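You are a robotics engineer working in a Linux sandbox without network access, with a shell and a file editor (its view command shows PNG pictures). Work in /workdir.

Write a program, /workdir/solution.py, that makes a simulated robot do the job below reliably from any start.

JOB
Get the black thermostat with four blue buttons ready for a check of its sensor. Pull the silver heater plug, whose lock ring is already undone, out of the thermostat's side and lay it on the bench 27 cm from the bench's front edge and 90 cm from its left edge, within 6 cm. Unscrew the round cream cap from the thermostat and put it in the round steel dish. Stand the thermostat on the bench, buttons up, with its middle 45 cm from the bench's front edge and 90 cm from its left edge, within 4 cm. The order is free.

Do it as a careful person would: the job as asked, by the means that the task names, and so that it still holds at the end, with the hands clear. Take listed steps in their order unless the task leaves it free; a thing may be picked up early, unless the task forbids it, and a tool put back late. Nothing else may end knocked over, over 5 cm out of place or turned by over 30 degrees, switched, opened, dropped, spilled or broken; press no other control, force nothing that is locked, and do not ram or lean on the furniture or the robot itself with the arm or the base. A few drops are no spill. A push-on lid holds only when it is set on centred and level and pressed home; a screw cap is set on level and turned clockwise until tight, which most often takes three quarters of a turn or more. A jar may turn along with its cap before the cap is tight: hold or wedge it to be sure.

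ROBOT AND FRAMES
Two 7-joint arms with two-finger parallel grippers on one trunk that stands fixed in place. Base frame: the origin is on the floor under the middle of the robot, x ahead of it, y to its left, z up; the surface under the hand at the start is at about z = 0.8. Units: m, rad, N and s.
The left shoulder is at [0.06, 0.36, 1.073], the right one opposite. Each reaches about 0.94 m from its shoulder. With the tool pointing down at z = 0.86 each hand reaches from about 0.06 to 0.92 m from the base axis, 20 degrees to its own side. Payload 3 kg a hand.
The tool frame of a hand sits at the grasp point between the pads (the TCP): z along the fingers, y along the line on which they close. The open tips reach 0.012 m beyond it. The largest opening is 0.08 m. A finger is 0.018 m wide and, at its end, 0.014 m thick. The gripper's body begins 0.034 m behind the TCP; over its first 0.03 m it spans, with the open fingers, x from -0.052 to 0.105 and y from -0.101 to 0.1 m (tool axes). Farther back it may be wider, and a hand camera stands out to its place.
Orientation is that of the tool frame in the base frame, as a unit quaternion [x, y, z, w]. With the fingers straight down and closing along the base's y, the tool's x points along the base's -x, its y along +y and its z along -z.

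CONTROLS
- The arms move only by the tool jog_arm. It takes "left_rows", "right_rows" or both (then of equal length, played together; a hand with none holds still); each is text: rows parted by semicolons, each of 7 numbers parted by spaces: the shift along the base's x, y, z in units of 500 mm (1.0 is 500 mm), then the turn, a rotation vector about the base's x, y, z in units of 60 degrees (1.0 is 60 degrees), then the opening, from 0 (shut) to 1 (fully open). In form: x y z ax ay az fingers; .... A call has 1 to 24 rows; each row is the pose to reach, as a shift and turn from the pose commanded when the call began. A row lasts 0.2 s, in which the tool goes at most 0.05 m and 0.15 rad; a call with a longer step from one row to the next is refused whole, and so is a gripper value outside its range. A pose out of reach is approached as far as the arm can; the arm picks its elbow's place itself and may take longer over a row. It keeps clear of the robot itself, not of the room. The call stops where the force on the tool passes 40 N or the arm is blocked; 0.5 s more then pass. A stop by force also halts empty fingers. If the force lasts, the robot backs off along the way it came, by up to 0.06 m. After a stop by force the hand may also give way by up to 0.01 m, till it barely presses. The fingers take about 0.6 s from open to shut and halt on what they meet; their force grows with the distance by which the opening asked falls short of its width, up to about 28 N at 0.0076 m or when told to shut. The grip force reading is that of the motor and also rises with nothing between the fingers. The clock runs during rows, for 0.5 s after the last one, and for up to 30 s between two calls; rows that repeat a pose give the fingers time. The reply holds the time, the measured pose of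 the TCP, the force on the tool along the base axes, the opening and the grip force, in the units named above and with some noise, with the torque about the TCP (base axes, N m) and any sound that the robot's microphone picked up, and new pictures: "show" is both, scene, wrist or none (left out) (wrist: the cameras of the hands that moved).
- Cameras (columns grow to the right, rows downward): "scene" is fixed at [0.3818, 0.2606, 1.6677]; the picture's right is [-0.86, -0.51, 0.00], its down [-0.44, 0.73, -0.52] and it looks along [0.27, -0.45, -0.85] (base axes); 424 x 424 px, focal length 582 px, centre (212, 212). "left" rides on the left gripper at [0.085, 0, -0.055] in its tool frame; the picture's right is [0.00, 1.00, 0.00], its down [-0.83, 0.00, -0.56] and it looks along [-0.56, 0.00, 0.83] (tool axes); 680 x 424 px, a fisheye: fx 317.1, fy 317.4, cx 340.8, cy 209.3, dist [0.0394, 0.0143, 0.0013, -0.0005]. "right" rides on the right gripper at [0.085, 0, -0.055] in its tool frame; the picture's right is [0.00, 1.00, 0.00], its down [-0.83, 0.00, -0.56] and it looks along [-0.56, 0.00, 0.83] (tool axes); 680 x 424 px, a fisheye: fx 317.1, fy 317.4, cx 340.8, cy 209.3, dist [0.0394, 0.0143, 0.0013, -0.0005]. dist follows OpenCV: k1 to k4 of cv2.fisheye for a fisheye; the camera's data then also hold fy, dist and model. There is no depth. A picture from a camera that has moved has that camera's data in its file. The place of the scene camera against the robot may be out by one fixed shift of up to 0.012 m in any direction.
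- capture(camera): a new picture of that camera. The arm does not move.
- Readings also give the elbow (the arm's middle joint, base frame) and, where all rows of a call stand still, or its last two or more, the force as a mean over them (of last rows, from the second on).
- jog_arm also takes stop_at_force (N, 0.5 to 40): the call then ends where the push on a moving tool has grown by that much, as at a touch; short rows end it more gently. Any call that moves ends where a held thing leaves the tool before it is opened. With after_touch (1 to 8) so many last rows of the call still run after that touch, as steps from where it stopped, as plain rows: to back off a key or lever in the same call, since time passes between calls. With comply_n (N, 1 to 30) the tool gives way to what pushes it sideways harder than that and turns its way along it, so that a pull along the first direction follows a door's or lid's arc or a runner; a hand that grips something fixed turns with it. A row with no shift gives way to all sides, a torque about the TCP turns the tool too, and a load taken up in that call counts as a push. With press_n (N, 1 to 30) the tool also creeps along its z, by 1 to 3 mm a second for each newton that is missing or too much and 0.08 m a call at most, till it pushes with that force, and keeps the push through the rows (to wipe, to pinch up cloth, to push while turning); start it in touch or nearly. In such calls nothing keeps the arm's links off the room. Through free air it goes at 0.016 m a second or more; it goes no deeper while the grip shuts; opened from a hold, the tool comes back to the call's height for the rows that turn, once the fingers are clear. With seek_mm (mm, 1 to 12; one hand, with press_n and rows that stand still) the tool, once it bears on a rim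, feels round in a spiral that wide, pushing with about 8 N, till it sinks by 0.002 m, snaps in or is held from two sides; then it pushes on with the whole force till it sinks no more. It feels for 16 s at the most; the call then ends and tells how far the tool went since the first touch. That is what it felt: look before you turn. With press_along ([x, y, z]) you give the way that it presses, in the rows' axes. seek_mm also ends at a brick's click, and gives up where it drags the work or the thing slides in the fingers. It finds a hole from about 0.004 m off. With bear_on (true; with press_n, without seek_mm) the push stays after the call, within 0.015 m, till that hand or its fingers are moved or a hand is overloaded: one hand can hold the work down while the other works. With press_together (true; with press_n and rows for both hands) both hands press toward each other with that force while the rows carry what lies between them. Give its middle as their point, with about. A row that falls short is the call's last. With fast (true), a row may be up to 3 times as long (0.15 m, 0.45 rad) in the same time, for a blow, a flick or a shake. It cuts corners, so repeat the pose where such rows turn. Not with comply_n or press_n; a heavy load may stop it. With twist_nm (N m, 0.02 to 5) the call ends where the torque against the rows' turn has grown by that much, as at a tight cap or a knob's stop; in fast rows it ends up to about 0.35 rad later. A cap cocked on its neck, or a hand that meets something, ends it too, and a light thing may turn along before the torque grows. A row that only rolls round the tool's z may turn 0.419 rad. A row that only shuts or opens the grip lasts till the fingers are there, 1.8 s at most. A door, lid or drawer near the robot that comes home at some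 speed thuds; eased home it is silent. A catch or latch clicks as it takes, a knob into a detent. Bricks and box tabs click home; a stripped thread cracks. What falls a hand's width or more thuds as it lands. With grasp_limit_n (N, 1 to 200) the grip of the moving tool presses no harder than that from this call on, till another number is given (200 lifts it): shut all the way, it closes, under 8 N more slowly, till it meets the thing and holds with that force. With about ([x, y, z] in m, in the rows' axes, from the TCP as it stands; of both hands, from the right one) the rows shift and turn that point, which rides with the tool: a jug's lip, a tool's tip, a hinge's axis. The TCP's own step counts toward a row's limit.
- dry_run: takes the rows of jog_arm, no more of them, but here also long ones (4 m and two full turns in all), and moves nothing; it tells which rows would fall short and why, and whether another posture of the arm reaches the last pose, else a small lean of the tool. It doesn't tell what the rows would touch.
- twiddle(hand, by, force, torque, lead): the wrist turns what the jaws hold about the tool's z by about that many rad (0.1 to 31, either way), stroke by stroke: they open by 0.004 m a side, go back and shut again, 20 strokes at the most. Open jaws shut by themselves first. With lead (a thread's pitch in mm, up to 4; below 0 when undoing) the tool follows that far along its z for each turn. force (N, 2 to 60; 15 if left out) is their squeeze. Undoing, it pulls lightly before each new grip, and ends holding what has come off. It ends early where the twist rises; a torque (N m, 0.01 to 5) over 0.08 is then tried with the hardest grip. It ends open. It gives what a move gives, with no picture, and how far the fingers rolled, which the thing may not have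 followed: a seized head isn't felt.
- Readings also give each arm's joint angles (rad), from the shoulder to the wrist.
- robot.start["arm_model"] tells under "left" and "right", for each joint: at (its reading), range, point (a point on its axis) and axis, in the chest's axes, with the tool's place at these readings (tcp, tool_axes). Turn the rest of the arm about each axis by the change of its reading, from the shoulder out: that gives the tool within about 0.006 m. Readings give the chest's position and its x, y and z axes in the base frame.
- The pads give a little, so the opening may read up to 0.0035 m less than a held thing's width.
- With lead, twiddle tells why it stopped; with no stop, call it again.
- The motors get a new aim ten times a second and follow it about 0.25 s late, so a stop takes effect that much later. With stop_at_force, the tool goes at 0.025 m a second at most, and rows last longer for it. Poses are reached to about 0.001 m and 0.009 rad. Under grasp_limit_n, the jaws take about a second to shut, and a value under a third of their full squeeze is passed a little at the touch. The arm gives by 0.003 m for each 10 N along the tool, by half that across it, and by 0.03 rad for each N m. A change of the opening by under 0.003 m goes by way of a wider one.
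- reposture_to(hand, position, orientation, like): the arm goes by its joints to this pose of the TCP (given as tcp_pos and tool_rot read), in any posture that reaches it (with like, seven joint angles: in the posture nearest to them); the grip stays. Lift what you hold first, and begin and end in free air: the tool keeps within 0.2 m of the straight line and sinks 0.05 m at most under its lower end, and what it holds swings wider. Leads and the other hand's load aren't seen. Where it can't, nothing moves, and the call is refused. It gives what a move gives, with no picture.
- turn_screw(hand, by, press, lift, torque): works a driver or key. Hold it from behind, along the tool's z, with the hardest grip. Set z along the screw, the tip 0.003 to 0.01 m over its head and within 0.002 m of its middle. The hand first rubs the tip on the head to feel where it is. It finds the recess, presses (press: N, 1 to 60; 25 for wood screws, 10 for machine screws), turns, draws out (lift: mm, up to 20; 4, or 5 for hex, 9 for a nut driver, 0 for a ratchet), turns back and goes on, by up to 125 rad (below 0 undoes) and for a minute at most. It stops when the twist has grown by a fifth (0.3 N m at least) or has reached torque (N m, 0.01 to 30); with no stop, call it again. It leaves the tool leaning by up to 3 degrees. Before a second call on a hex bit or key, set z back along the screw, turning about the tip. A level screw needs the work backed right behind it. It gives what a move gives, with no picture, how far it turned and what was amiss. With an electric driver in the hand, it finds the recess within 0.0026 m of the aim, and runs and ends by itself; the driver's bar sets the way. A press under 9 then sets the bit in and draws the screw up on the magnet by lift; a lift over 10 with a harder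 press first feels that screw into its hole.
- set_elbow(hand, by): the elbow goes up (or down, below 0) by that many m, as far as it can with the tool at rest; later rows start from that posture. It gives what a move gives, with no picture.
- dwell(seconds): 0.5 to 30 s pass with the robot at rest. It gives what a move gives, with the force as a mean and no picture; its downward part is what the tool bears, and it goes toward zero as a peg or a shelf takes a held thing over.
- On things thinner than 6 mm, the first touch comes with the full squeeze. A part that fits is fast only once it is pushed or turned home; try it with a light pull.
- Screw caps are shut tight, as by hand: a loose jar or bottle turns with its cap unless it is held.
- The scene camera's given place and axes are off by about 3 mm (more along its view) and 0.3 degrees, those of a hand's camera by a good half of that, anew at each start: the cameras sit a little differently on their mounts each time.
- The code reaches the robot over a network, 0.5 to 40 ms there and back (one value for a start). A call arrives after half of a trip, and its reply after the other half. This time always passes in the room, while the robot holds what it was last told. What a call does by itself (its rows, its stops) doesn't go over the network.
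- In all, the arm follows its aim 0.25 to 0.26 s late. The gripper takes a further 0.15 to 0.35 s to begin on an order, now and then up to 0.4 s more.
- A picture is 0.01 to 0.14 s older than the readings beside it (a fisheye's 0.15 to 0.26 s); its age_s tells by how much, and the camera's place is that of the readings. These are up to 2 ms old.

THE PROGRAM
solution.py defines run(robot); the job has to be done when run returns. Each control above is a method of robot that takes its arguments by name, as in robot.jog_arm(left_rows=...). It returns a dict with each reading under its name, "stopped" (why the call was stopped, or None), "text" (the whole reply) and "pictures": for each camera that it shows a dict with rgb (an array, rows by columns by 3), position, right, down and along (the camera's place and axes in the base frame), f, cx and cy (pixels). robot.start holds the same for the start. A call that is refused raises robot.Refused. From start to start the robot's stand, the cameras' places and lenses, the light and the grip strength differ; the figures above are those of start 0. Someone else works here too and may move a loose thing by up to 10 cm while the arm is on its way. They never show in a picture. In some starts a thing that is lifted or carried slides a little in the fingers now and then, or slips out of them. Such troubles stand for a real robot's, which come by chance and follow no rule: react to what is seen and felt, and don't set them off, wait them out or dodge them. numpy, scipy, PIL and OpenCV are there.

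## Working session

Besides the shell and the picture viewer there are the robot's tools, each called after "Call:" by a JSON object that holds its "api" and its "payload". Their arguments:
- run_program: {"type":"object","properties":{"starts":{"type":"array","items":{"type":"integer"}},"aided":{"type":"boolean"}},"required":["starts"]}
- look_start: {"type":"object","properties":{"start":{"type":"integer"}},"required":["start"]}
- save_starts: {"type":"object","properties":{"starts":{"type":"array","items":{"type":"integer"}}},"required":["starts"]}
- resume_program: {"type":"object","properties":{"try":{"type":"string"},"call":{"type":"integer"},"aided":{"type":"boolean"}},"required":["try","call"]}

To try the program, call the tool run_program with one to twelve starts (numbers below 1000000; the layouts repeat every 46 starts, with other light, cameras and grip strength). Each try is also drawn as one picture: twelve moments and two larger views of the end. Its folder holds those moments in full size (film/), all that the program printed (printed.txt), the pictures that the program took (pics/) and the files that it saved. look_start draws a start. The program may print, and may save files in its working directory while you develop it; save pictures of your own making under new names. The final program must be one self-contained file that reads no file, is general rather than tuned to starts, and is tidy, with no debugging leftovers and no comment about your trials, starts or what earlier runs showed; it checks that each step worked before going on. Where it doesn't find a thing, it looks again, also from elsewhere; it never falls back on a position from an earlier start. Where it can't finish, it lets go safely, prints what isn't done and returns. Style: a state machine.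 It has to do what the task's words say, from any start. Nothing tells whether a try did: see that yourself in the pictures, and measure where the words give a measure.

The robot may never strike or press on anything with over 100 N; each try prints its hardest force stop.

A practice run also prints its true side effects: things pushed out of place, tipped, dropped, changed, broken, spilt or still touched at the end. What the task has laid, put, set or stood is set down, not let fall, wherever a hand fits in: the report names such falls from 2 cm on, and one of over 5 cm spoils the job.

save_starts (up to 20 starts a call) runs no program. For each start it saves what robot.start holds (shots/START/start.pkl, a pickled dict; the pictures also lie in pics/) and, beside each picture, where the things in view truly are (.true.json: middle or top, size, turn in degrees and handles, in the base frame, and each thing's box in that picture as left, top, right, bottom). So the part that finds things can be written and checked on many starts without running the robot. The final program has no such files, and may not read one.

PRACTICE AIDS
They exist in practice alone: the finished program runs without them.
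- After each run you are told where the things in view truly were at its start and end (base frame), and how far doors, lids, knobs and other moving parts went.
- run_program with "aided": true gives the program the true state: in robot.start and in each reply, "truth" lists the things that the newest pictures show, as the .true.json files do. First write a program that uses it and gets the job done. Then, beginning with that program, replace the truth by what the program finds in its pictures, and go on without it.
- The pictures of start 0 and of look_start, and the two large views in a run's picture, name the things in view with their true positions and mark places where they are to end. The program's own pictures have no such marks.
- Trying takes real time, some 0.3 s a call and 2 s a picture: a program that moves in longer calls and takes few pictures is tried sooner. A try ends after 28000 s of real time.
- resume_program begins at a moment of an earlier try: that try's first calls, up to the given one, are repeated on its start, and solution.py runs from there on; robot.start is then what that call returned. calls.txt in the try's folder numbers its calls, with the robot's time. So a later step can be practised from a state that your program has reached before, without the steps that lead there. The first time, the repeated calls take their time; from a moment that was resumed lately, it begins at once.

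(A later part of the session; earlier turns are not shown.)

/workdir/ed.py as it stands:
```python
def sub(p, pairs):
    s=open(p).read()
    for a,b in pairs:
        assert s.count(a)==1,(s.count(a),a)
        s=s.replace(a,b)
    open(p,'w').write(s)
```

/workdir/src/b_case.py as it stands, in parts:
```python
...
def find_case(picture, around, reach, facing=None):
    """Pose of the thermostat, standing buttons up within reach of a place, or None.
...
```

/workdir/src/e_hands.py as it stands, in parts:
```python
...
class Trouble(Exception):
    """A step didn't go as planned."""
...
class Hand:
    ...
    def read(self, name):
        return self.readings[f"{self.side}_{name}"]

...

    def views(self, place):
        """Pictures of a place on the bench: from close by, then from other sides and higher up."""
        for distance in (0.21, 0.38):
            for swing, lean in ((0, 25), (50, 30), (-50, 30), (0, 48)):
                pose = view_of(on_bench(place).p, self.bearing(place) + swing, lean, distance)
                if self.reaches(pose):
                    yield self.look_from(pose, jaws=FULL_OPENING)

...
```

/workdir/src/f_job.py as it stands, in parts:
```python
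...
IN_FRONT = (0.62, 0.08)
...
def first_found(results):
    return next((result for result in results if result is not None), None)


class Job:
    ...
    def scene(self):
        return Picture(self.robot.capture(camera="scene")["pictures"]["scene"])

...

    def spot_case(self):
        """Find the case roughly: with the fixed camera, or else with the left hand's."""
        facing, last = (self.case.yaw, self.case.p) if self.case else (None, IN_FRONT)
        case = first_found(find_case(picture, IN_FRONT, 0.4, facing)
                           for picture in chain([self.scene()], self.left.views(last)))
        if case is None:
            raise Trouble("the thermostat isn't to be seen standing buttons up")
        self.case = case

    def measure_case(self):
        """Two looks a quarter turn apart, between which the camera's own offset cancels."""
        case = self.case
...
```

```bash
cd /workdir && python - <<'EOF'
from ed import sub
s=open('src/f_job.py').read()
a=s.index('    def spot_case'); b=s.index('        if case is None:\n            raise Trouble("the thermostat isn\'t to be seen')
s=s[:a]+'''    def spot_case(self):
        """Find the case roughly: with the fixed camera, or else with the left hand's."""
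        last = self.case

        def find(picture):
            unmoved = last and find_case(picture, last.p, 0.03, last.yaw)
            return unmoved or find_case(picture, IN_FRONT, 0.4)

        views = self.left.views(last.p if last else IN_FRONT, (0.32, 0.22, 0.42))
        case = first_found(map(find, chain([self.scene()], views)))
'''+s[b:]
open('src/f_job.py','w').write(s)
sub('src/e_hands.py',[('''    def views(self, place):
        """Pictures of a place on the bench: from close by, then from other sides and higher up."""
        for distance in (0.21, 0.38):''','''    def views(self, place, distances=(0.21, 0.38)):
        """Pictures of a place on the bench, from one side after another, as far as they are wanted."""
        for distance in distances:''')])
EOF
awk '/\.21 /,/\.37 /' runs/038_start9/log.txt | cut -c1-135; echo; awk '/\.10[0-9] .*fetch/,/\.139 /' runs/038_start12/log.txt | cut -c1-125
```

```text
  .21 28.0 grip_case l p=[0.7203, 0.0899, 0.844] F=[-0.11, -0.13, 0.2] o=0.0691,0.0798
  .22 28.9 present_cap/carry_case l p=[0.7202, 0.0899, 0.8443] F=[0.1, -0.9, -0.4] o=0.0691,0.0798
      TRUE 33.2 heater plug [0.577, 0.019, 0.842] -66.0 90
      TRUE 33.2 thermostat [0.637, 0.038, 0.842] -156.0 29
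      TRUE 33.2 sensor cap [0.657, -0.005, 0.869] -156.0 61
  .23 33.2 present_cap/carry_case l p=[0.6689, 0.064, 0.8586] F=[0.9, -0.2, 2.2] o=0.0718,0.0798
  .24 35.3 present_cap l p=[0.6692, 0.0639, 0.8586] F=[-1.67, 1.0, 11.52] o=0.0718,0.0798
PRINT present_cap: the thermostat has turned in the fingers
  .25 36.0 recover/clear r p=[0.4515, -0.3489, 1.1194] F=[-0.38, -0.26, -0.21] o=0.0718,0.0798
  .26 37.0 recover/clear/set_case_down/level_case/carry_case l p=[0.6693, 0.064, 0.8585] F=[-1.5, -1.2, 15.6] o=0.0718,0.0798
  .27 37.9 recover/clear/set_case_down/level_case/carry_case l p=[0.6694, 0.0638, 0.8585] F=[-1.4, 1.6, 18.6] o=0.0718,0.0798
  .28 38.8 recover/clear/set_case_down/level_case/carry_case l p=[0.6694, 0.0637, 0.8586] F=[-2.2, -0.5, 21.8] o=0.0718,0.0798
  .29 39.7 recover/clear/set_case_down/level_case/carry_case l p=[0.6696, 0.0637, 0.8585] F=[-2.7, -1.4, 26.6] o=0.0718,0.0798
      TRUE 41.7 heater plug [0.558, 0.015, 0.833] 109.0 91
      TRUE 41.7 thermostat [0.592, 0.068, 0.83] -117.0 2
      TRUE 41.7 sensor cap [0.642, 0.043, 0.83] -117.0 92
   STOP 30 41.7 recover/clear/set_case_down/level_case/carry_case stopped in row 8 (left hand): the held thing left the tool; the comma
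  .30 41.7 recover/clear/set_case_down/level_case/carry_case l p=[0.6543, 0.0995, 0.8438] F=[-0.1, 0.0, 0.2] o=0.0001,0.0798
PRINT recover: the thermostat didn't come along
  .31 43.2 recover/clear r p=[0.4515, -0.349, 1.1195] F=[0.23, -0.11, 0.29] o=0.0001,0.0798
  .32 44.3 recover/clear l p=[0.6536, 0.101, 0.8437] F=[-0.02, 0.15, -0.26] o=0.0137,0.0798
  .33 45.4 recover/clear l p=[0.6859, 0.159, 0.9291] F=[0.3, 0.3, -1.1] o=0.0137,0.0798
  .34 46.3 recover/clear l p=[0.6872, 0.159, 0.9895] F=[0.4, -0.2, 1.0] o=0.0137,0.0798
  .35 51.6 recover/clear l p=[0.4481, 0.5823, 1.1195] F=[0.0, -0.2, 1.0] o=0.0802,0.0798
   find_case p036_grip_case_scene [0.5845 0.0669 0.8   ] -27.3 err [-8. -1.]
  .39 56.0 grip_case/measure_case l p=[0.5732, 0.0713, 0.9691] F=[0.15, -0.79, -0.21] o=0.0802,0.0798
   find_case p040_grip_case_left [0.592  0.0681 0.8   ] -28.3 err [-1.  0.]
  .41 59.8 grip_case/measure_case l p=[0.5899, 0.0784, 0.969] F=[0.05, 0.0, -0.22] o=0.0802,0.0798
   find_case p042_grip_case_left [0.5944 0.0683 0.8   ] -27.9 err [1. 0.]
  .43 62.0 grip_case l p=[0.616, 0.1119, 0.918] F=[-0.06, -0.23, -0.06] o=0.0802,0.0798
   find_case p044_grip_case_left [0.5954 0.0698 0.8   ] -28.0 err [2. 2.]
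  .45 63.3 grip_case l p=[0.6195, 0.1168, 0.8687] F=[0.2, 0.5, 0.1] o=0.0802,0.0798
  .46 64.2 grip_case l p=[0.618, 0.1143, 0.8704] F=[-1.4, 0.5, 0.3] o=0.0802,0.0798
  .47 66.1 grip_case l p=[0.6119, 0.101, 0.843] F=[-0.4, 1.2, -0.1] o=0.0802,0.0798
  .48 67.0 grip_case l p=[0.6111, 0.1023, 0.8447] F=[0.7, -0.8, -0.5] o=0.0802,0.0798
  .49 67.9 grip_case l p=[0.6121, 0.1031, 0.8446] F=[0.7, 0.1, 0.3] o=0.0802,0.0798
  .50 69.5 grip_case l p=[0.6122, 0.1031, 0.8447] F=[-0.12, 0.08, -0.03] o=0.0696,0.0798
  .51 70.5 present_cap/carry_case l p=[0.6121, 0.1034, 0.8455] F=[0.7, 0.0, -2.6] o=0.0696,0.0798
  .52 71.4 present_cap/carry_case l p=[0.6122, 0.1023, 0.845] F=[0.1, 1.3, 0.7] o=0.0696,0.0798
      TRUE 74.9 heater plug [0.573, 0.022, 0.842] -65.0 92
      TRUE 74.9 thermostat [0.634, 0.039, 0.845] -157.0 38
      TRUE 74.9 sensor cap [0.65, -0.001, 0.879] -157.0 52
  .53 74.9 present_cap/carry_case l p=[0.667, 0.0636, 0.8583] F=[0.4, 0.2, -1.2] o=0.069,0.0798
  .54 77.0 present_cap l p=[0.6685, 0.0649, 0.8556] F=[0.41, -0.2, 8.38] o=0.069,0.0798
  .55 80.4 unscrew r p=[0.6973, -0.1014, 0.9671] F=[-0.1, 0.1, -0.5] o=0.069,0.0598
  .56 81.9 unscrew r p=[0.6743, -0.0433, 0.9193] F=[0.18, 0.55, -0.12] o=0.069,0.0598
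   find_cap_on_neck p057_unscrew_right [ 0.6522 -0.0001  0.8761]  err [ 0. -1. -2.]
  .58 84.0 unscrew r p=[0.6728, -0.0443, 0.9183] F=[-0.29, -0.25, -0.06] o=0.069,0.0598
   find_cap_on_neck p059_unscrew_right [0.6493 0.     0.8776]  err [-2. -1. -0.]
  .60 85.0 unscrew r p=[0.6596, -0.0115, 0.8901] F=[0.9, -0.2, -1.4] o=0.069,0.0598
  .61 86.5 unscrew r p=[0.6524, 0.0037, 0.8781] F=[-0.1, 0.6, -0.2] o=0.069,0.0598
  .62 87.4 unscrew r p=[0.6521, 0.0018, 0.8787] F=[-0.5, -0.6, 0.3] o=0.069,0.0598
  .63 89.1 unscrew r p=[0.652, 0.0015, 0.8783] F=[-1.35, -0.46, 0.03] o=0.069,0.0458
  .64 92.6 unscrew r p=[0.6511, 0.0012, 0.8786] F=[0.34, 0.11, -0.31] o=0.069,0.0452
  .65 93.5 unscrew r p=[0.6509, 0.0012, 0.8788] F=[0.31, 0.2, -0.09] o=0.069,0.0591
  .66 95.0 unscrew r p=[0.6511, 0.001, 0.8788] F=[-0.4, 0.3, -0.5] o=0.069,0.0591
  .67 96.6 unscrew r p=[0.6509, 0.0009, 0.8789] F=[0.6, 0.18, -0.33] o=0.069,0.0461
  .68 98.5 unscrew r p=[0.6515, 0.0007, 0.8789] F=[-0.76, 0.27, -0.05] o=0.069,0.0461
  .69 99.6 unscrew r p=[0.6513, 0.0007, 0.8791] F=[0.37, -0.1, -0.18] o=0.069,0.0599
  .70 101.1 unscrew r p=[0.6512, 0.0009, 0.8788] F=[0.5, -0.1, 0.3] o=0.069,0.0599
  .71 102.9 unscrew r p=[0.6512, 0.0009, 0.8788] F=[-1.34, -0.25, 0.1] o=0.069,0.0454
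  .72 104.8 unscrew r p=[0.6514, 0.0011, 0.8787] F=[0.95, -2.07, -0.15] o=0.069,0.0454
  .73 105.7 unscrew r p=[0.6508, 0.0017, 0.8791] F=[0.36, -0.61, -0.49] o=0.069,0.0591
  .74 107.2 unscrew r p=[0.6514, 0.0005, 0.8788] F=[-0.1, 0.9, 0.0] o=0.069,0.0591
  .75 109.0 unscrew r p=[0.651, 0.0003, 0.8789] F=[0.03, -0.06, -0.33] o=0.069,0.0459
  .76 110.9 unscrew r p=[0.6522, 0.0, 0.8782] F=[-0.79, -2.63, -0.13] o=0.069,0.0459
  .77 112.0 unscrew r p=[0.6518, 0.0004, 0.8786] F=[-0.22, -0.68, -0.38] o=0.069,0.06
  .78 113.5 unscrew r p=[0.6523, -0.0001, 0.8778] F=[-0.4, 0.3, 0.0] o=0.069,0.06
  .79 115.2 unscrew r p=[0.6518, 0.0003, 0.8788] F=[0.14, -0.02, 1.83] o=0.069,0.0454
  .80 117.1 unscrew r p=[0.6522, -0.0001, 0.8785] F=[0.31, -0.09, 2.94] o=0.069,0.0454
  .81 118.5 unscrew r p=[0.6516, 0.0007, 0.878] F=[-0.17, -0.51, 0.68] o=0.069,0.0597
  .82 120.0 unscrew r p=[0.6509, 0.0006, 0.8781] F=[-0.9, 0.0, -0.3] o=0.069,0.0597
  .83 121.6 unscrew r p=[0.6514, 0.0009, 0.8783] F=[-1.34, -0.27, 0.21] o=0.069,0.0461
  .84 123.5 unscrew r p=[0.6512, 0.0004, 0.878] F=[2.71, 0.12, -0.17] o=0.069,0.0461
  .85 124.4 unscrew r p=[0.6509, 0.0006, 0.8782] F=[0.78, -0.23, -0.4] o=0.069,0.0602
  .86 125.9 unscrew r p=[0.652, 0.0001, 0.8786] F=[0.0, -0.5, 0.4] o=0.069,0.0602
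  .87 126.8 unscrew r p=[0.6515, 0.0022, 0.8773] F=[0.2, -0.2, 0.6] o=0.069,0.0602
  .88 128.4 unscrew r p=[0.6512, 0.0022, 0.8774] F=[0.56, -0.02, -0.03] o=0.069,0.0458
  .89 130.3 unscrew r p=[0.6517, 0.0024, 0.8778] F=[-0.93, -2.19, -0.04] o=0.069,0.0458
  .90 131.4 unscrew r p=[0.6515, 0.0022, 0.8782] F=[-0.21, -0.65, -0.58] o=0.069,0.0597
  .91 132.9 unscrew r p=[0.6513, 0.0018, 0.878] F=[0.6, 0.2, -0.8] o=0.069,0.0597
  .92 134.5 unscrew r p=[0.6511, 0.0016, 0.8778] F=[0.15, -0.07, 0.1] o=0.069,0.0459
  .93 136.4 unscrew r p=[0.6516, 0.0014, 0.8776] F=[0.34, -0.58, -0.35] o=0.069,0.0459
  .94 137.5 unscrew r p=[0.6513, 0.0025, 0.878] F=[-0.16, -0.88, -0.36] o=0.069,0.06
  .95 139.1 unscrew r p=[0.6516, 0.002, 0.8778] F=[-0.1, -0.8, 0.2] o=0.069,0.06
  .96 140.7 unscrew r p=[0.6515, 0.0021, 0.8777] F=[-0.49, -0.14, -0.13] o=0.069,0.0455
  .97 142.6 unscrew r p=[0.6517, 0.0022, 0.8781] F=[-0.28, -0.64, -0.09] o=0.069,0.0455
      TRUE 146.3 sensor cap [0.655, -0.005, 0.883] 49.0 54
  .98 146.3 unscrew/rock_off r p=[0.6544, -0.0034, 0.8824] F=[0.28, 0.08, -0.33] o=0.069,0.0455
      TRUE 147.4 sensor cap [0.667, -0.034, 0.91] 49.0 54
  .99 147.4 unscrew r p=[0.6663, -0.0332, 0.9094] F=[0.4, 0.4, -0.9] o=0.069,0.0455
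      TRUE 149.9 sensor cap [0.623, -0.132, 0.911] 19.0 3
  .100 149.9 unscrew r p=[0.6231, -0.1312, 0.9094] F=[-0.3, 0.2, 0.0] o=0.069,0.0455
      TRUE 151.0 sensor cap [0.554, -0.122, 0.841] 19.0 3
  .101 151.0 unscrew r p=[0.5539, -0.1215, 0.8399] F=[-0.5, -0.9, -0.6] o=0.069,0.0455
  .102 151.9 bring_case/level_case/carry_case l p=[0.6683, 0.065, 0.8556] F=[1.6, 0.6, 7.5] o=0.069,0.0455
  .103 152.8 bring_case/level_case/carry_case l p=[0.6676, 0.0647, 0.8556] F=[1.6, 0.2, 4.5] o=0.069,0.0455
  .104 153.7 bring_case/level_case/carry_case l p=[0.6675, 0.0644, 0.8556] F=[1.8, 0.0, 3.4] o=0.069,0.0455
  .105 154.6 bring_case/level_case/carry_case l p=[0.6672, 0.0644, 0.8556] F=[-1.0, -0.4, 3.4] o=0.069,0.0455
      TRUE 159.9 heater plug [0.618, 0.0, 0.833] 119.0 90
      TRUE 159.9 thermostat [0.625, 0.063, 0.829] -90.0 0
  .106 159.9 bring_case/level_case/carry_case l p=[0.6252, 0.1033, 0.8442] F=[0.0, 0.9, -0.7] o=0.069,0.0455
  .107 160.8 bring_case/carry_case l p=[0.6252, 0.1034, 0.8445] F=[0.08, 0.15, -1.85] o=0.069,0.0455
      TRUE 162.9 heater plug [0.714, -0.017, 0.833] 113.0 90
      TRUE 162.9 thermostat [0.72, 0.046, 0.829] -90.0 1
  .108 162.9 bring_case/carry_case l p=[0.7197, 0.0865, 0.8445] F=[0.5, 0.0, -2.5] o=0.069,0.0455
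   STOP 109 164.1 bring_case/clear/set_case_down stopped in row 1 (left hand): the force on the tool changed by as much as was asked; t
  .109 164.1 bring_case/clear/set_case_down l p=[0.7201, 0.0862, 0.8439] F=[-0.5, -0.3, -1.9] o=0.069,0.0455
  .110 165.2 bring_case/clear/set_case_down l p=[0.7201, 0.0861, 0.8439] F=[0.24, 0.12, -0.26] o=0.0801,0.0455
  .111 166.3 bring_case/clear l p=[0.72, 0.1369, 0.9403] F=[-0.9, -0.3, -0.7] o=0.0801,0.0455
  .112 167.2 bring_case/clear l p=[0.7201, 0.1388, 0.9907] F=[0.1, 0.9, -0.9] o=0.0801,0.0455
  .113 170.6 bring_case/clear l p=[0.4512, 0.5789, 1.1198] F=[0.4, 0.6, -0.2] o=0.0801,0.0455
      TRUE 171.2 sensor cap [0.554, -0.122, 0.871] 19.0 3
  .114 171.2 put_cap/look_into_dish r p=[0.5536, -0.1212, 0.8691] F=[-0.1, -0.1, -0.7] o=0.0801,0.0455
      TRUE 174.7 sensor cap [0.545, 0.135, 0.808] -56.0 0
   STOP 116 174.7 put_cap/look_into_dish stopped in row 15 (right hand): the held thing left the tool; the commanded pose is now the me
  .116 174.7 put_cap/look_into_dish r p=[0.525, 0.2142, 0.8751] F=[0.0, 2.2, 0.45] o=0.0801,0.0002
PRINT put_cap: the right hand didn't get there: stopped in row 15 (right hand): the held thing left the tool
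  .117 175.7 recover/clear r p=[0.525, 0.2143, 0.8751] F=[-0.15, -0.27, -0.36] o=0.0801,0.0138
  .118 176.8 recover/clear r p=[0.5627, 0.1758, 0.9706] F=[-0.2, 0.2, 0.1] o=0.0801,0.0138
  .119 177.5 recover/clear r p=[0.5635, 0.1769, 0.9892] F=[-0.8, 1.3, -0.4] o=0.0801,0.0138
  .120 181.5 recover/clear r p=[0.4519, -0.3502, 1.1202] F=[1.0, 0.5, 0.0] o=0.0801,0.0798
  .121 182.2 recover/clear l p=[0.4512, 0.5788, 1.1198] F=[0.01, -0.03, 0.08] o=0.0801,0.0798
  .122 188.5 check_cap r p=[0.4508, -0.3511, 1.1204] F=[-0.06, -0.11, 0.12] o=0.0801,0.0002
  .124 192.6 check_cap r p=[0.5151, 0.2026, 0.9225] F=[-0.06, 0.77, 0.14] o=0.0801,0.0799
   find_dish p125_check_cap_right [0.4895 0.245  0.8   ]  err [-1. -5.]
   find_loose_cap p125_check_cap_right None  err 
   find_loose_cap p125_check_cap_right [0.5434 0.1333 0.8075]  err [-2. -2.]
  .127 196.6 fetch_cap/pick_up r p=[0.5434, 0.134, 0.9249] F=[0.0, 0.5, -0.3] o=0.0801,0.0672
  .128 198.4 fetch_cap/pick_up r p=[0.5424, 0.133, 0.8836] F=[0.03, 0.2, -0.44] o=0.0801,0.0662
   find_loose_cap p129_fetch_cap_right [0.5421 0.1345 0.8075]  err [-3. -0.]
  .130 199.7 fetch_cap/pick_up r p=[0.541, 0.1322, 0.8351] F=[0.5, 0.4, -0.4] o=0.0801,0.0662
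  .131 200.6 fetch_cap/pick_up r p=[0.5432, 0.1353, 0.8356] F=[0.5, -0.1, -0.2] o=0.0801,0.0662
  .132 201.9 fetch_cap/pick_up r p=[0.5432, 0.1345, 0.815] F=[-0.9, 0.3, 0.5] o=0.0801,0.0662
  .133 203.6 fetch_cap/pick_up r p=[0.5432, 0.1345, 0.815] F=[-0.05, -0.12, 0.11] o=0.0801,0.046
      TRUE 204.3 sensor cap [0.543, 0.134, 0.824] -56.0 0
  .134 204.3 fetch_cap/pick_up r p=[0.5425, 0.1347, 0.8313] F=[-0.6, 0.9, -0.1] o=0.0801,0.0465
      TRUE 205.2 sensor cap [0.545, 0.134, 0.863] -56.0 0
  .135 205.2 put_cap/look_into_dish r p=[0.544, 0.135, 0.8711] F=[0.6, 0.5, -0.9] o=0.0801,0.0461
      TRUE 207.3 sensor cap [0.524, 0.217, 0.869] -57.0 30
  .137 207.3 put_cap/look_into_dish r p=[0.5256, 0.2151, 0.8761] F=[0.09, 0.24, -0.06] o=0.0801,0.0461
   find_dish p138_put_cap_right [0.488  0.2495 0.8   ]  err [-2. -1.]
      TRUE 209.2 sensor cap [0.463, 0.278, 0.862] -57.0 30
  .140 209.2 put_cap r p=[0.4648, 0.2756, 0.8686] F=[0.01, 0.24, -0.07] o=0.0801,0.0461
   find_dish p141_put_cap_right [0.4865 0.251  0.8   ]  err [-4.  1.]
  .142 210.5 put_cap r p=[0.465, 0.2755, 0.8686] F=[0.19, 0.19, -0.19] o=0.0801,0.0461
      TRUE 211.5 sensor cap [0.462, 0.279, 0.838] -57.0 30
  .143 211.5 put_cap r p=[0.464, 0.2769, 0.8446] F=[-0.1, -0.4, -0.5] o=0.0801,0.0461
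  .144 212.4 put_cap r p=[0.4637, 0.2751, 0.8446] F=[0.8, -0.2, 0.5] o=0.0801,0.0461
      TRUE 213.7 sensor cap [0.461, 0.278, 0.827] -55.0 12
   STOP 145 213.7 put_cap stopped in row 1 (right hand): the force on the tool changed by as much as was asked; the commanded pose now 
  .145 213.7 put_cap r p=[0.4642, 0.2753, 0.8334] F=[0.8, 0.6, 0.0] o=0.0801,0.0458
      TRUE 214.9 sensor cap [0.462, 0.276, 0.822] -55.0 0
  .146 214.9 put_cap r p=[0.4643, 0.2744, 0.8343] F=[0.29, -0.14, 0.36] o=0.0801,0.0529
  .147 215.8 put_cap r p=[0.4652, 0.274, 0.8799] F=[-0.2, -0.5, -0.3] o=0.0801,0.0527
  .148 219.9 check_cap r p=[0.4652, 0.274, 0.8801] F=[-0.04, -0.08, -0.03] o=0.0801,0.0
  .150 224.4 check_cap r p=[0.4784, 0.2389, 0.9222] F=[0.51, -0.01, 0.11] o=0.0801,0.0795
   find_dish p151_check_cap_right [0.4865 0.248  0.8   ]  err [-3. -2.]
   find_loose_cap p151_check_cap_right [0.4628 0.2742 0.8215]  err [ 1. -2.]
  .152 227.2 check_cap r p=[0.4888, 0.253, 1.0328] F=[0.2, 0.5, 1.0] o=0.0801,0.0795
  .153 231.1 check_cap r p=[0.4487, -0.3501, 1.1209] F=[-0.3, -0.5, -0.8] o=0.0801,0.0795
   find_case p154_grip_case_scene [0.7122 0.0449 0.8   ] 0.2 err [-8. -0.]
  .157 235.8 grip_case/measure_case l p=[0.6986, 0.0432, 0.9687] F=[0.11, -0.38, 0.11] o=0.0801,0.0795
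   find_case p158_grip_case_left [0.7174 0.0456 0.8   ] -0.0 err [-3.  1.]
  .159 239.6 grip_case/measure_case l p=[0.7141, 0.0552, 0.9687] F=[0.26, -0.09, 0.05] o=0.0801,0.0795
   find_case p160_grip_case_left [0.7202 0.0473 0.8   ] -0.1 err [0. 2.]
  .161 241.8 grip_case l p=[0.7213, 0.0943, 0.9196] F=[-0.06, -0.01, -0.1] o=0.0801,0.0795
   find_case p162_grip_case_left [0.7208 0.0519 0.8   ] -0.3 err [1. 7.]
  .163 243.1 grip_case l p=[0.721, 0.0988, 0.8695] F=[0.6, 0.5, -0.7] o=0.0801,0.0795
  .164 245.0 grip_case l p=[0.7201, 0.0848, 0.8453] F=[0.4, -0.5, -0.2] o=0.0801,0.0795
  .165 245.9 grip_case l p=[0.7202, 0.0847, 0.843] F=[0.0, 0.9, 0.2] o=0.0801,0.0795
  .166 246.8 grip_case l p=[0.7192, 0.085, 0.8442] F=[0.7, 0.2, 0.3] o=0.0801,0.0795
  .167 248.5 grip_case l p=[0.7193, 0.0856, 0.8439] F=[-0.24, 0.02, -0.05] o=0.0691,0.0795
  .168 251.8 pull_plug r p=[0.7119, -0.0623, 0.9798] F=[0.1, -1.0, -0.6] o=0.0691,0.0345
  .169 253.3 pull_plug r p=[0.7114, -0.0312, 0.8645] F=[-0.4, 0.9, 0.1] o=0.0691,0.0317
  .170 254.2 pull_plug r p=[0.7137, -0.0296, 0.8625] F=[0.0, -0.4, 0.8] o=0.0691,0.0317
  .171 256.1 pull_plug r p=[0.7137, -0.0216, 0.8342] F=[0.5, -0.5, 0.0] o=0.0691,0.0317
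  .172 257.0 pull_plug r p=[0.7138, -0.0217, 0.8343] F=[-0.04, 0.19, 0.19] o=0.0691,0.0125
      TRUE 259.5 heater plug [0.715, -0.045, 0.832] 84.0 90
   SOUND 173 259.5 heard: pop
  .173 259.5 pull_plug r p=[0.7152, -0.0487, 0.8338] F=[-0.14, 0.25, 0.09] o=0.0691,0.0125
      TRUE 260.6 heater plug [0.645, -0.052, 0.828] 81.0 90
  .174 260.6 pull_plug r p=[0.645, -0.0561, 0.8299] F=[1.0, 0.9, 0.1] o=0.0691,0.0125
  .175 262.5 pull_plug r p=[0.6454, -0.0562, 0.8286] F=[0.3, 0.3, -0.2] o=0.0691,0.0125
      TRUE 263.6 heater plug [0.635, -0.001, 0.826] 50.0 90
  .176 263.6 lay_plug r p=[0.6326, -0.0037, 0.8276] F=[-0.8, -0.9, 0.8] o=0.0691,0.0125
      TRUE 265.1 heater plug [0.635, -0.001, 0.813] 73.0 90
   STOP 177 265.1 lay_plug stopped in row 1 (right hand): the force on the tool changed by as much as was asked; the commanded pose now
  .177 265.1 lay_plug r p=[0.6319, -0.0038, 0.8141] F=[-0.5, -0.1, -0.4] o=0.0691,0.0125
      TRUE 266.2 heater plug [0.65, 0.015, 0.81] -152.0 80
  .178 266.2 lay_plug r p=[0.6319, -0.0038, 0.8142] F=[-0.11, 0.05, 0.22] o=0.0691,0.0307
      TRUE 267.4 heater plug [0.659, 0.034, 0.807] -145.0 92
  .179 267.4 lay_plug r p=[0.6126, -0.0228, 0.9199] F=[-0.3, -0.2, 0.9] o=0.0691,0.0308
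  .180 268.5 lay_plug r p=[0.612, -0.0236, 0.9927] F=[-0.5, -0.2, -0.2] o=0.0691,0.0308
  .181 271.0 lay_plug r p=[0.4495, -0.3492, 1.1206] F=[-0.8, -0.7, -0.5] o=0.0691,0.08
  .182 271.9 stand_case/carry_case l p=[0.7188, 0.0846, 0.8443] F=[0.2, 0.5, -2.5] o=0.0691,0.08
  .183 272.8 stand_case/carry_case l p=[0.72, 0.0856, 0.8448] F=[0.6, -0.5, -2.7] o=0.0691,0.08
      TRUE 274.9 thermostat [0.811, -0.003, 0.828] -70.0 0
  .184 274.9 stand_case/carry_case l p=[0.7964, 0.0351, 0.8439] F=[0.2, 0.2, -0.1] o=0.0691,0.08
  .185 275.6 stand_case/clear/set_case_down l p=[0.7964, 0.0349, 0.8439] F=[-0.3, 0.7, 2.4] o=0.0691,0.08
  .186 276.7 stand_case/clear/set_case_down l p=[0.7965, 0.0348, 0.8419] F=[-0.14, 0.07, 0.94] o=0.08,0.08
  .187 277.8 stand_case/clear l p=[0.7795, 0.0815, 0.9399] F=[1.3, -1.0, 0.3] o=0.08,0.08
  .188 278.7 stand_case/clear l p=[0.7794, 0.0822, 0.9902] F=[-1.0, -0.7, -0.4] o=0.08,0.08
  .189 282.4 stand_case/clear l p=[0.4504, 0.5808, 1.1231] F=[-0.2, -0.9, -0.3] o=0.08,0.08
  .191 285.8 check_plug r p=[0.6187, -0.011, 0.9229] F=[0.74, 0.33, -0.13] o=0.08,0.08
  .194 288.6 check_plug r p=[0.6283, -0.0277, 0.921] F=[0.29, 0.09, -0.05] o=0.08,0.08
   find_plug p195_check_plug_right [0.6589 0.0352 0.8065] 120.0 err [-0.  1.]
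  .197 290.5 check_plug/pick_up r p=[0.6582, 0.0343, 0.9234] F=[0.0, 0.2, -0.1] o=0.08,0.0401
  .198 291.8 check_plug/pick_up r p=[0.659, 0.0331, 0.8837] F=[0.33, 0.16, -0.61] o=0.08,0.0401
   find_plug p199_check_plug_right [0.6589 0.0362 0.8065] 130.0 err [-0.  2.]
  .200 293.1 check_plug/pick_up r p=[0.6582, 0.0359, 0.8353] F=[0.0, 0.2, -0.3] o=0.08,0.0401
  .201 294.4 check_plug/pick_up r p=[0.6582, 0.0368, 0.8158] F=[-0.7, 0.1, -0.2] o=0.08,0.0401
  .202 296.5 check_plug/pick_up r p=[0.6582, 0.0367, 0.8158] F=[-0.1, -0.05, 0.07] o=0.08,0.0151
      TRUE 297.2 heater plug [0.66, 0.034, 0.822] -149.0 91
  .203 297.2 check_plug/pick_up r p=[0.6584, 0.0365, 0.8303] F=[-0.4, 0.2, -0.4] o=0.08,0.0151
      TRUE 298.1 heater plug [0.631, -0.007, 0.821] -149.0 91
  .204 298.1 lay_plug r p=[0.6292, -0.004, 0.8295] F=[0.0, 0.3, -0.8] o=0.08,0.0151
      TRUE 299.6 heater plug [0.631, -0.006, 0.808] -149.0 90
   STOP 205 299.6 lay_plug stopped in row 1 (right hand): the force on the tool changed by as much as was asked; the commanded pose now
  .205 299.6 lay_plug r p=[0.6288, -0.0036, 0.8157] F=[1.4, -0.1, 0.9] o=0.08,0.0151
  .206 300.7 lay_plug r p=[0.6288, -0.0033, 0.8145] F=[-0.05, -0.26, 0.13] o=0.08,0.0331
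      TRUE 301.8 heater plug [0.632, -0.013, 0.807] 173.0 92
  .207 301.8 lay_plug r p=[0.6296, -0.0025, 0.9244] F=[-0.2, 0.6, -1.0] o=0.08,0.0331
  .208 302.7 lay_plug r p=[0.6279, -0.0024, 0.9876] F=[0.3, 0.6, -0.7] o=0.08,0.0331
  .209 306.6 lay_plug r p=[0.4508, -0.3487, 1.1179] F=[-1.0, -0.2, 0.0] o=0.08,0.0801
  .211 309.9 check_plug r p=[0.6173, -0.0104, 0.9202] F=[0.57, 0.17, -0.25] o=0.08,0.0801
  .214 312.7 check_plug r p=[0.6258, -0.0276, 0.9185] F=[-0.18, -0.54, -0.12] o=0.08,0.0801
   find_plug p215_check_plug_right [ 0.6348 -0.0116  0.8065] 80.0 err [3. 1.]
  .216 314.1 check_plug r p=[0.6277, -0.0195, 1.0288] F=[0.0, -0.8, 0.2] o=0.08,0.0801
  .217 317.0 check_plug r p=[0.4512, -0.3491, 1.1179] F=[0.0, 1.5, 1.0] o=0.08,0.0801
   find_case p218_check_case_scene [ 0.8037 -0.0038  0.8   ] 20.6 err [-7. -1.]
  .219 318.0 check_case l p=[0.4511, 0.5813, 1.1225] F=[-0.12, -0.08, -0.19] o=0.08,0.0801
PRINT Done: the cap is in the dish; the plug and the thermostat are at their places.
END ('mostat', [0.811, -0.003, 0.828], 0) ('r plug', [0.632, -0.013, 0.807], 92) ('or cap', [0.462, 0.276, 0.822], 0)

  .101 157.2 fetch_cap/pick_up r p=[0.566, 0.0405, 0.9246] F=[0.1, 0.4, 0.0] o=0.0801,0.0681
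  .102 159.0 fetch_cap/pick_up r p=[0.5663, 0.0399, 0.885] F=[0.12, 0.27, -0.23] o=0.0801,0.0707
   find_loose_cap p103_fetch_cap_right [0.5645 0.0444 0.8075]  err [-2.  1.]
  .104 160.8 fetch_cap/pick_up r p=[0.5656, 0.0416, 0.8363] F=[0.3, 0.0, -0.1] o=0.0801,0.0658
  .105 161.7 fetch_cap/pick_up r p=[0.565, 0.0446, 0.8354] F=[0.1, 0.3, -0.4] o=0.0801,0.0658
  .106 163.1 fetch_cap/pick_up r p=[0.5651, 0.0441, 0.8139] F=[-0.1, -1.2, -0.3] o=0.0801,0.0658
  .107 165.4 fetch_cap/pick_up r p=[0.5646, 0.0446, 0.8139] F=[0.03, 0.03, -0.04] o=0.0801,0.0459
      TRUE 166.1 sensor cap [0.565, 0.046, 0.823] -18.0 0
  .108 166.1 fetch_cap/pick_up r p=[0.5644, 0.0447, 0.829] F=[0.7, 0.8, -0.8] o=0.0801,0.0459
      TRUE 167.0 sensor cap [0.566, 0.044, 0.864] -18.0 0
  .109 167.0 put_cap/look_into_dish r p=[0.5649, 0.0436, 0.8693] F=[0.6, -0.7, -0.4] o=0.0801,0.0459
      TRUE 170.9 sensor cap [0.526, 0.261, 0.869] -111.0 30
  .111 170.9 put_cap/look_into_dish r p=[0.5277, 0.2595, 0.8747] F=[0.12, 0.23, -0.15] o=0.0801,0.0459
   find_dish p112_put_cap_right [0.488  0.3035 0.8   ]  err [-2.  4.]
      TRUE 173.3 sensor cap [0.466, 0.327, 0.862] -105.0 30
  .114 173.3 put_cap r p=[0.4661, 0.3269, 0.8689] F=[0.18, -0.06, 0.0] o=0.0801,0.0459
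   find_dish p115_put_cap_right [0.488  0.3035 0.8   ]  err [-2.  4.]
  .116 174.2 put_cap r p=[0.4661, 0.3269, 0.8689] F=[-0.11, -0.2, -0.27] o=0.0801,0.0459
      TRUE 175.1 sensor cap [0.466, 0.327, 0.839] -105.0 30
  .117 175.1 put_cap r p=[0.4662, 0.3276, 0.8458] F=[0.1, 0.0, -0.1] o=0.0801,0.0458
  .118 176.0 put_cap r p=[0.4642, 0.3267, 0.8449] F=[-0.2, 0.0, -0.7] o=0.0801,0.0458
      TRUE 177.1 sensor cap [0.464, 0.327, 0.832] -104.0 27
   STOP 119 177.1 put_cap stopped in row 1 (right hand): the force on the tool changed by as much as was asked; the commanded
  .119 177.1 put_cap r p=[0.4641, 0.3272, 0.8383] F=[0.8, 0.3, 0.4] o=0.0801,0.0459
  .120 178.2 put_cap r p=[0.464, 0.3272, 0.8383] F=[-0.11, 0.04, 0.2] o=0.0801,0.0527
      TRUE 179.2 sensor cap [0.461, 0.324, 0.872] -104.0 30
  .121 179.2 put_cap r p=[0.4634, 0.3265, 0.8786] F=[-0.4, 0.0, 0.2] o=0.0801,0.0527
  .122 180.7 check_cap r p=[0.4633, 0.3265, 0.8785] F=[0.25, 0.28, 0.1] o=0.0801,0.046
PRINT check_cap: the cap clings to a finger
  .123 181.4 recover/clear l p=[0.4495, 0.5794, 1.119] F=[-0.08, -0.06, -0.28] o=0.0801,0.046
      TRUE 183.1 sensor cap [0.525, 0.263, 0.868] -104.0 30
  .125 183.1 put_cap/look_into_dish r p=[0.5252, 0.2631, 0.8745] F=[-0.02, -0.17, 0.02] o=0.0801,0.046
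   find_dish p126_put_cap_right [0.4925 0.302  0.8   ]  err [3. 2.]
      TRUE 185.4 sensor cap [0.473, 0.322, 0.864] -96.0 0
  .128 185.4 put_cap r p=[0.4693, 0.3252, 0.8698] F=[0.16, 0.09, 0.19] o=0.0801,0.0455
   find_dish p129_put_cap_right [0.4895 0.3035 0.8   ]  err [-1.  4.]
  .130 186.2 put_cap r p=[0.4694, 0.3252, 0.8699] F=[0.2, 0.27, 0.04] o=0.0801,0.0455
      TRUE 187.2 sensor cap [0.468, 0.322, 0.839] -96.0 0
  .131 187.2 put_cap r p=[0.4642, 0.3257, 0.8449] F=[0.0, 0.2, -0.2] o=0.0801,0.0455
  .132 188.1 put_cap r p=[0.4674, 0.3265, 0.8447] F=[0.4, 1.0, 0.2] o=0.0801,0.0455
      TRUE 189.3 sensor cap [0.471, 0.323, 0.829] -96.0 1
   STOP 133 189.3 put_cap stopped in row 1 (right hand): the force on the tool changed by as much as was asked; the commanded
  .133 189.3 put_cap r p=[0.4669, 0.3267, 0.8351] F=[-0.2, -0.4, -0.2] o=0.0801,0.0455
  .134 190.2 put_cap r p=[0.4669, 0.3266, 0.8349] F=[0.09, 0.01, 0.18] o=0.0801,0.0525
  .135 191.2 put_cap r p=[0.4674, 0.3268, 0.8812] F=[-0.1, 0.6, -0.5] o=0.0801,0.0525
  .136 195.3 check_cap r p=[0.4674, 0.3266, 0.8809] F=[0.06, -0.09, 0.01] o=0.0801,0.0002
   SHORT 137 check_cap
  .139 200.6 check_cap r p=[0.4971, 0.2815, 0.9211] F=[0.02, -0.18, 0.32] o=0.0801,0.0802
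```

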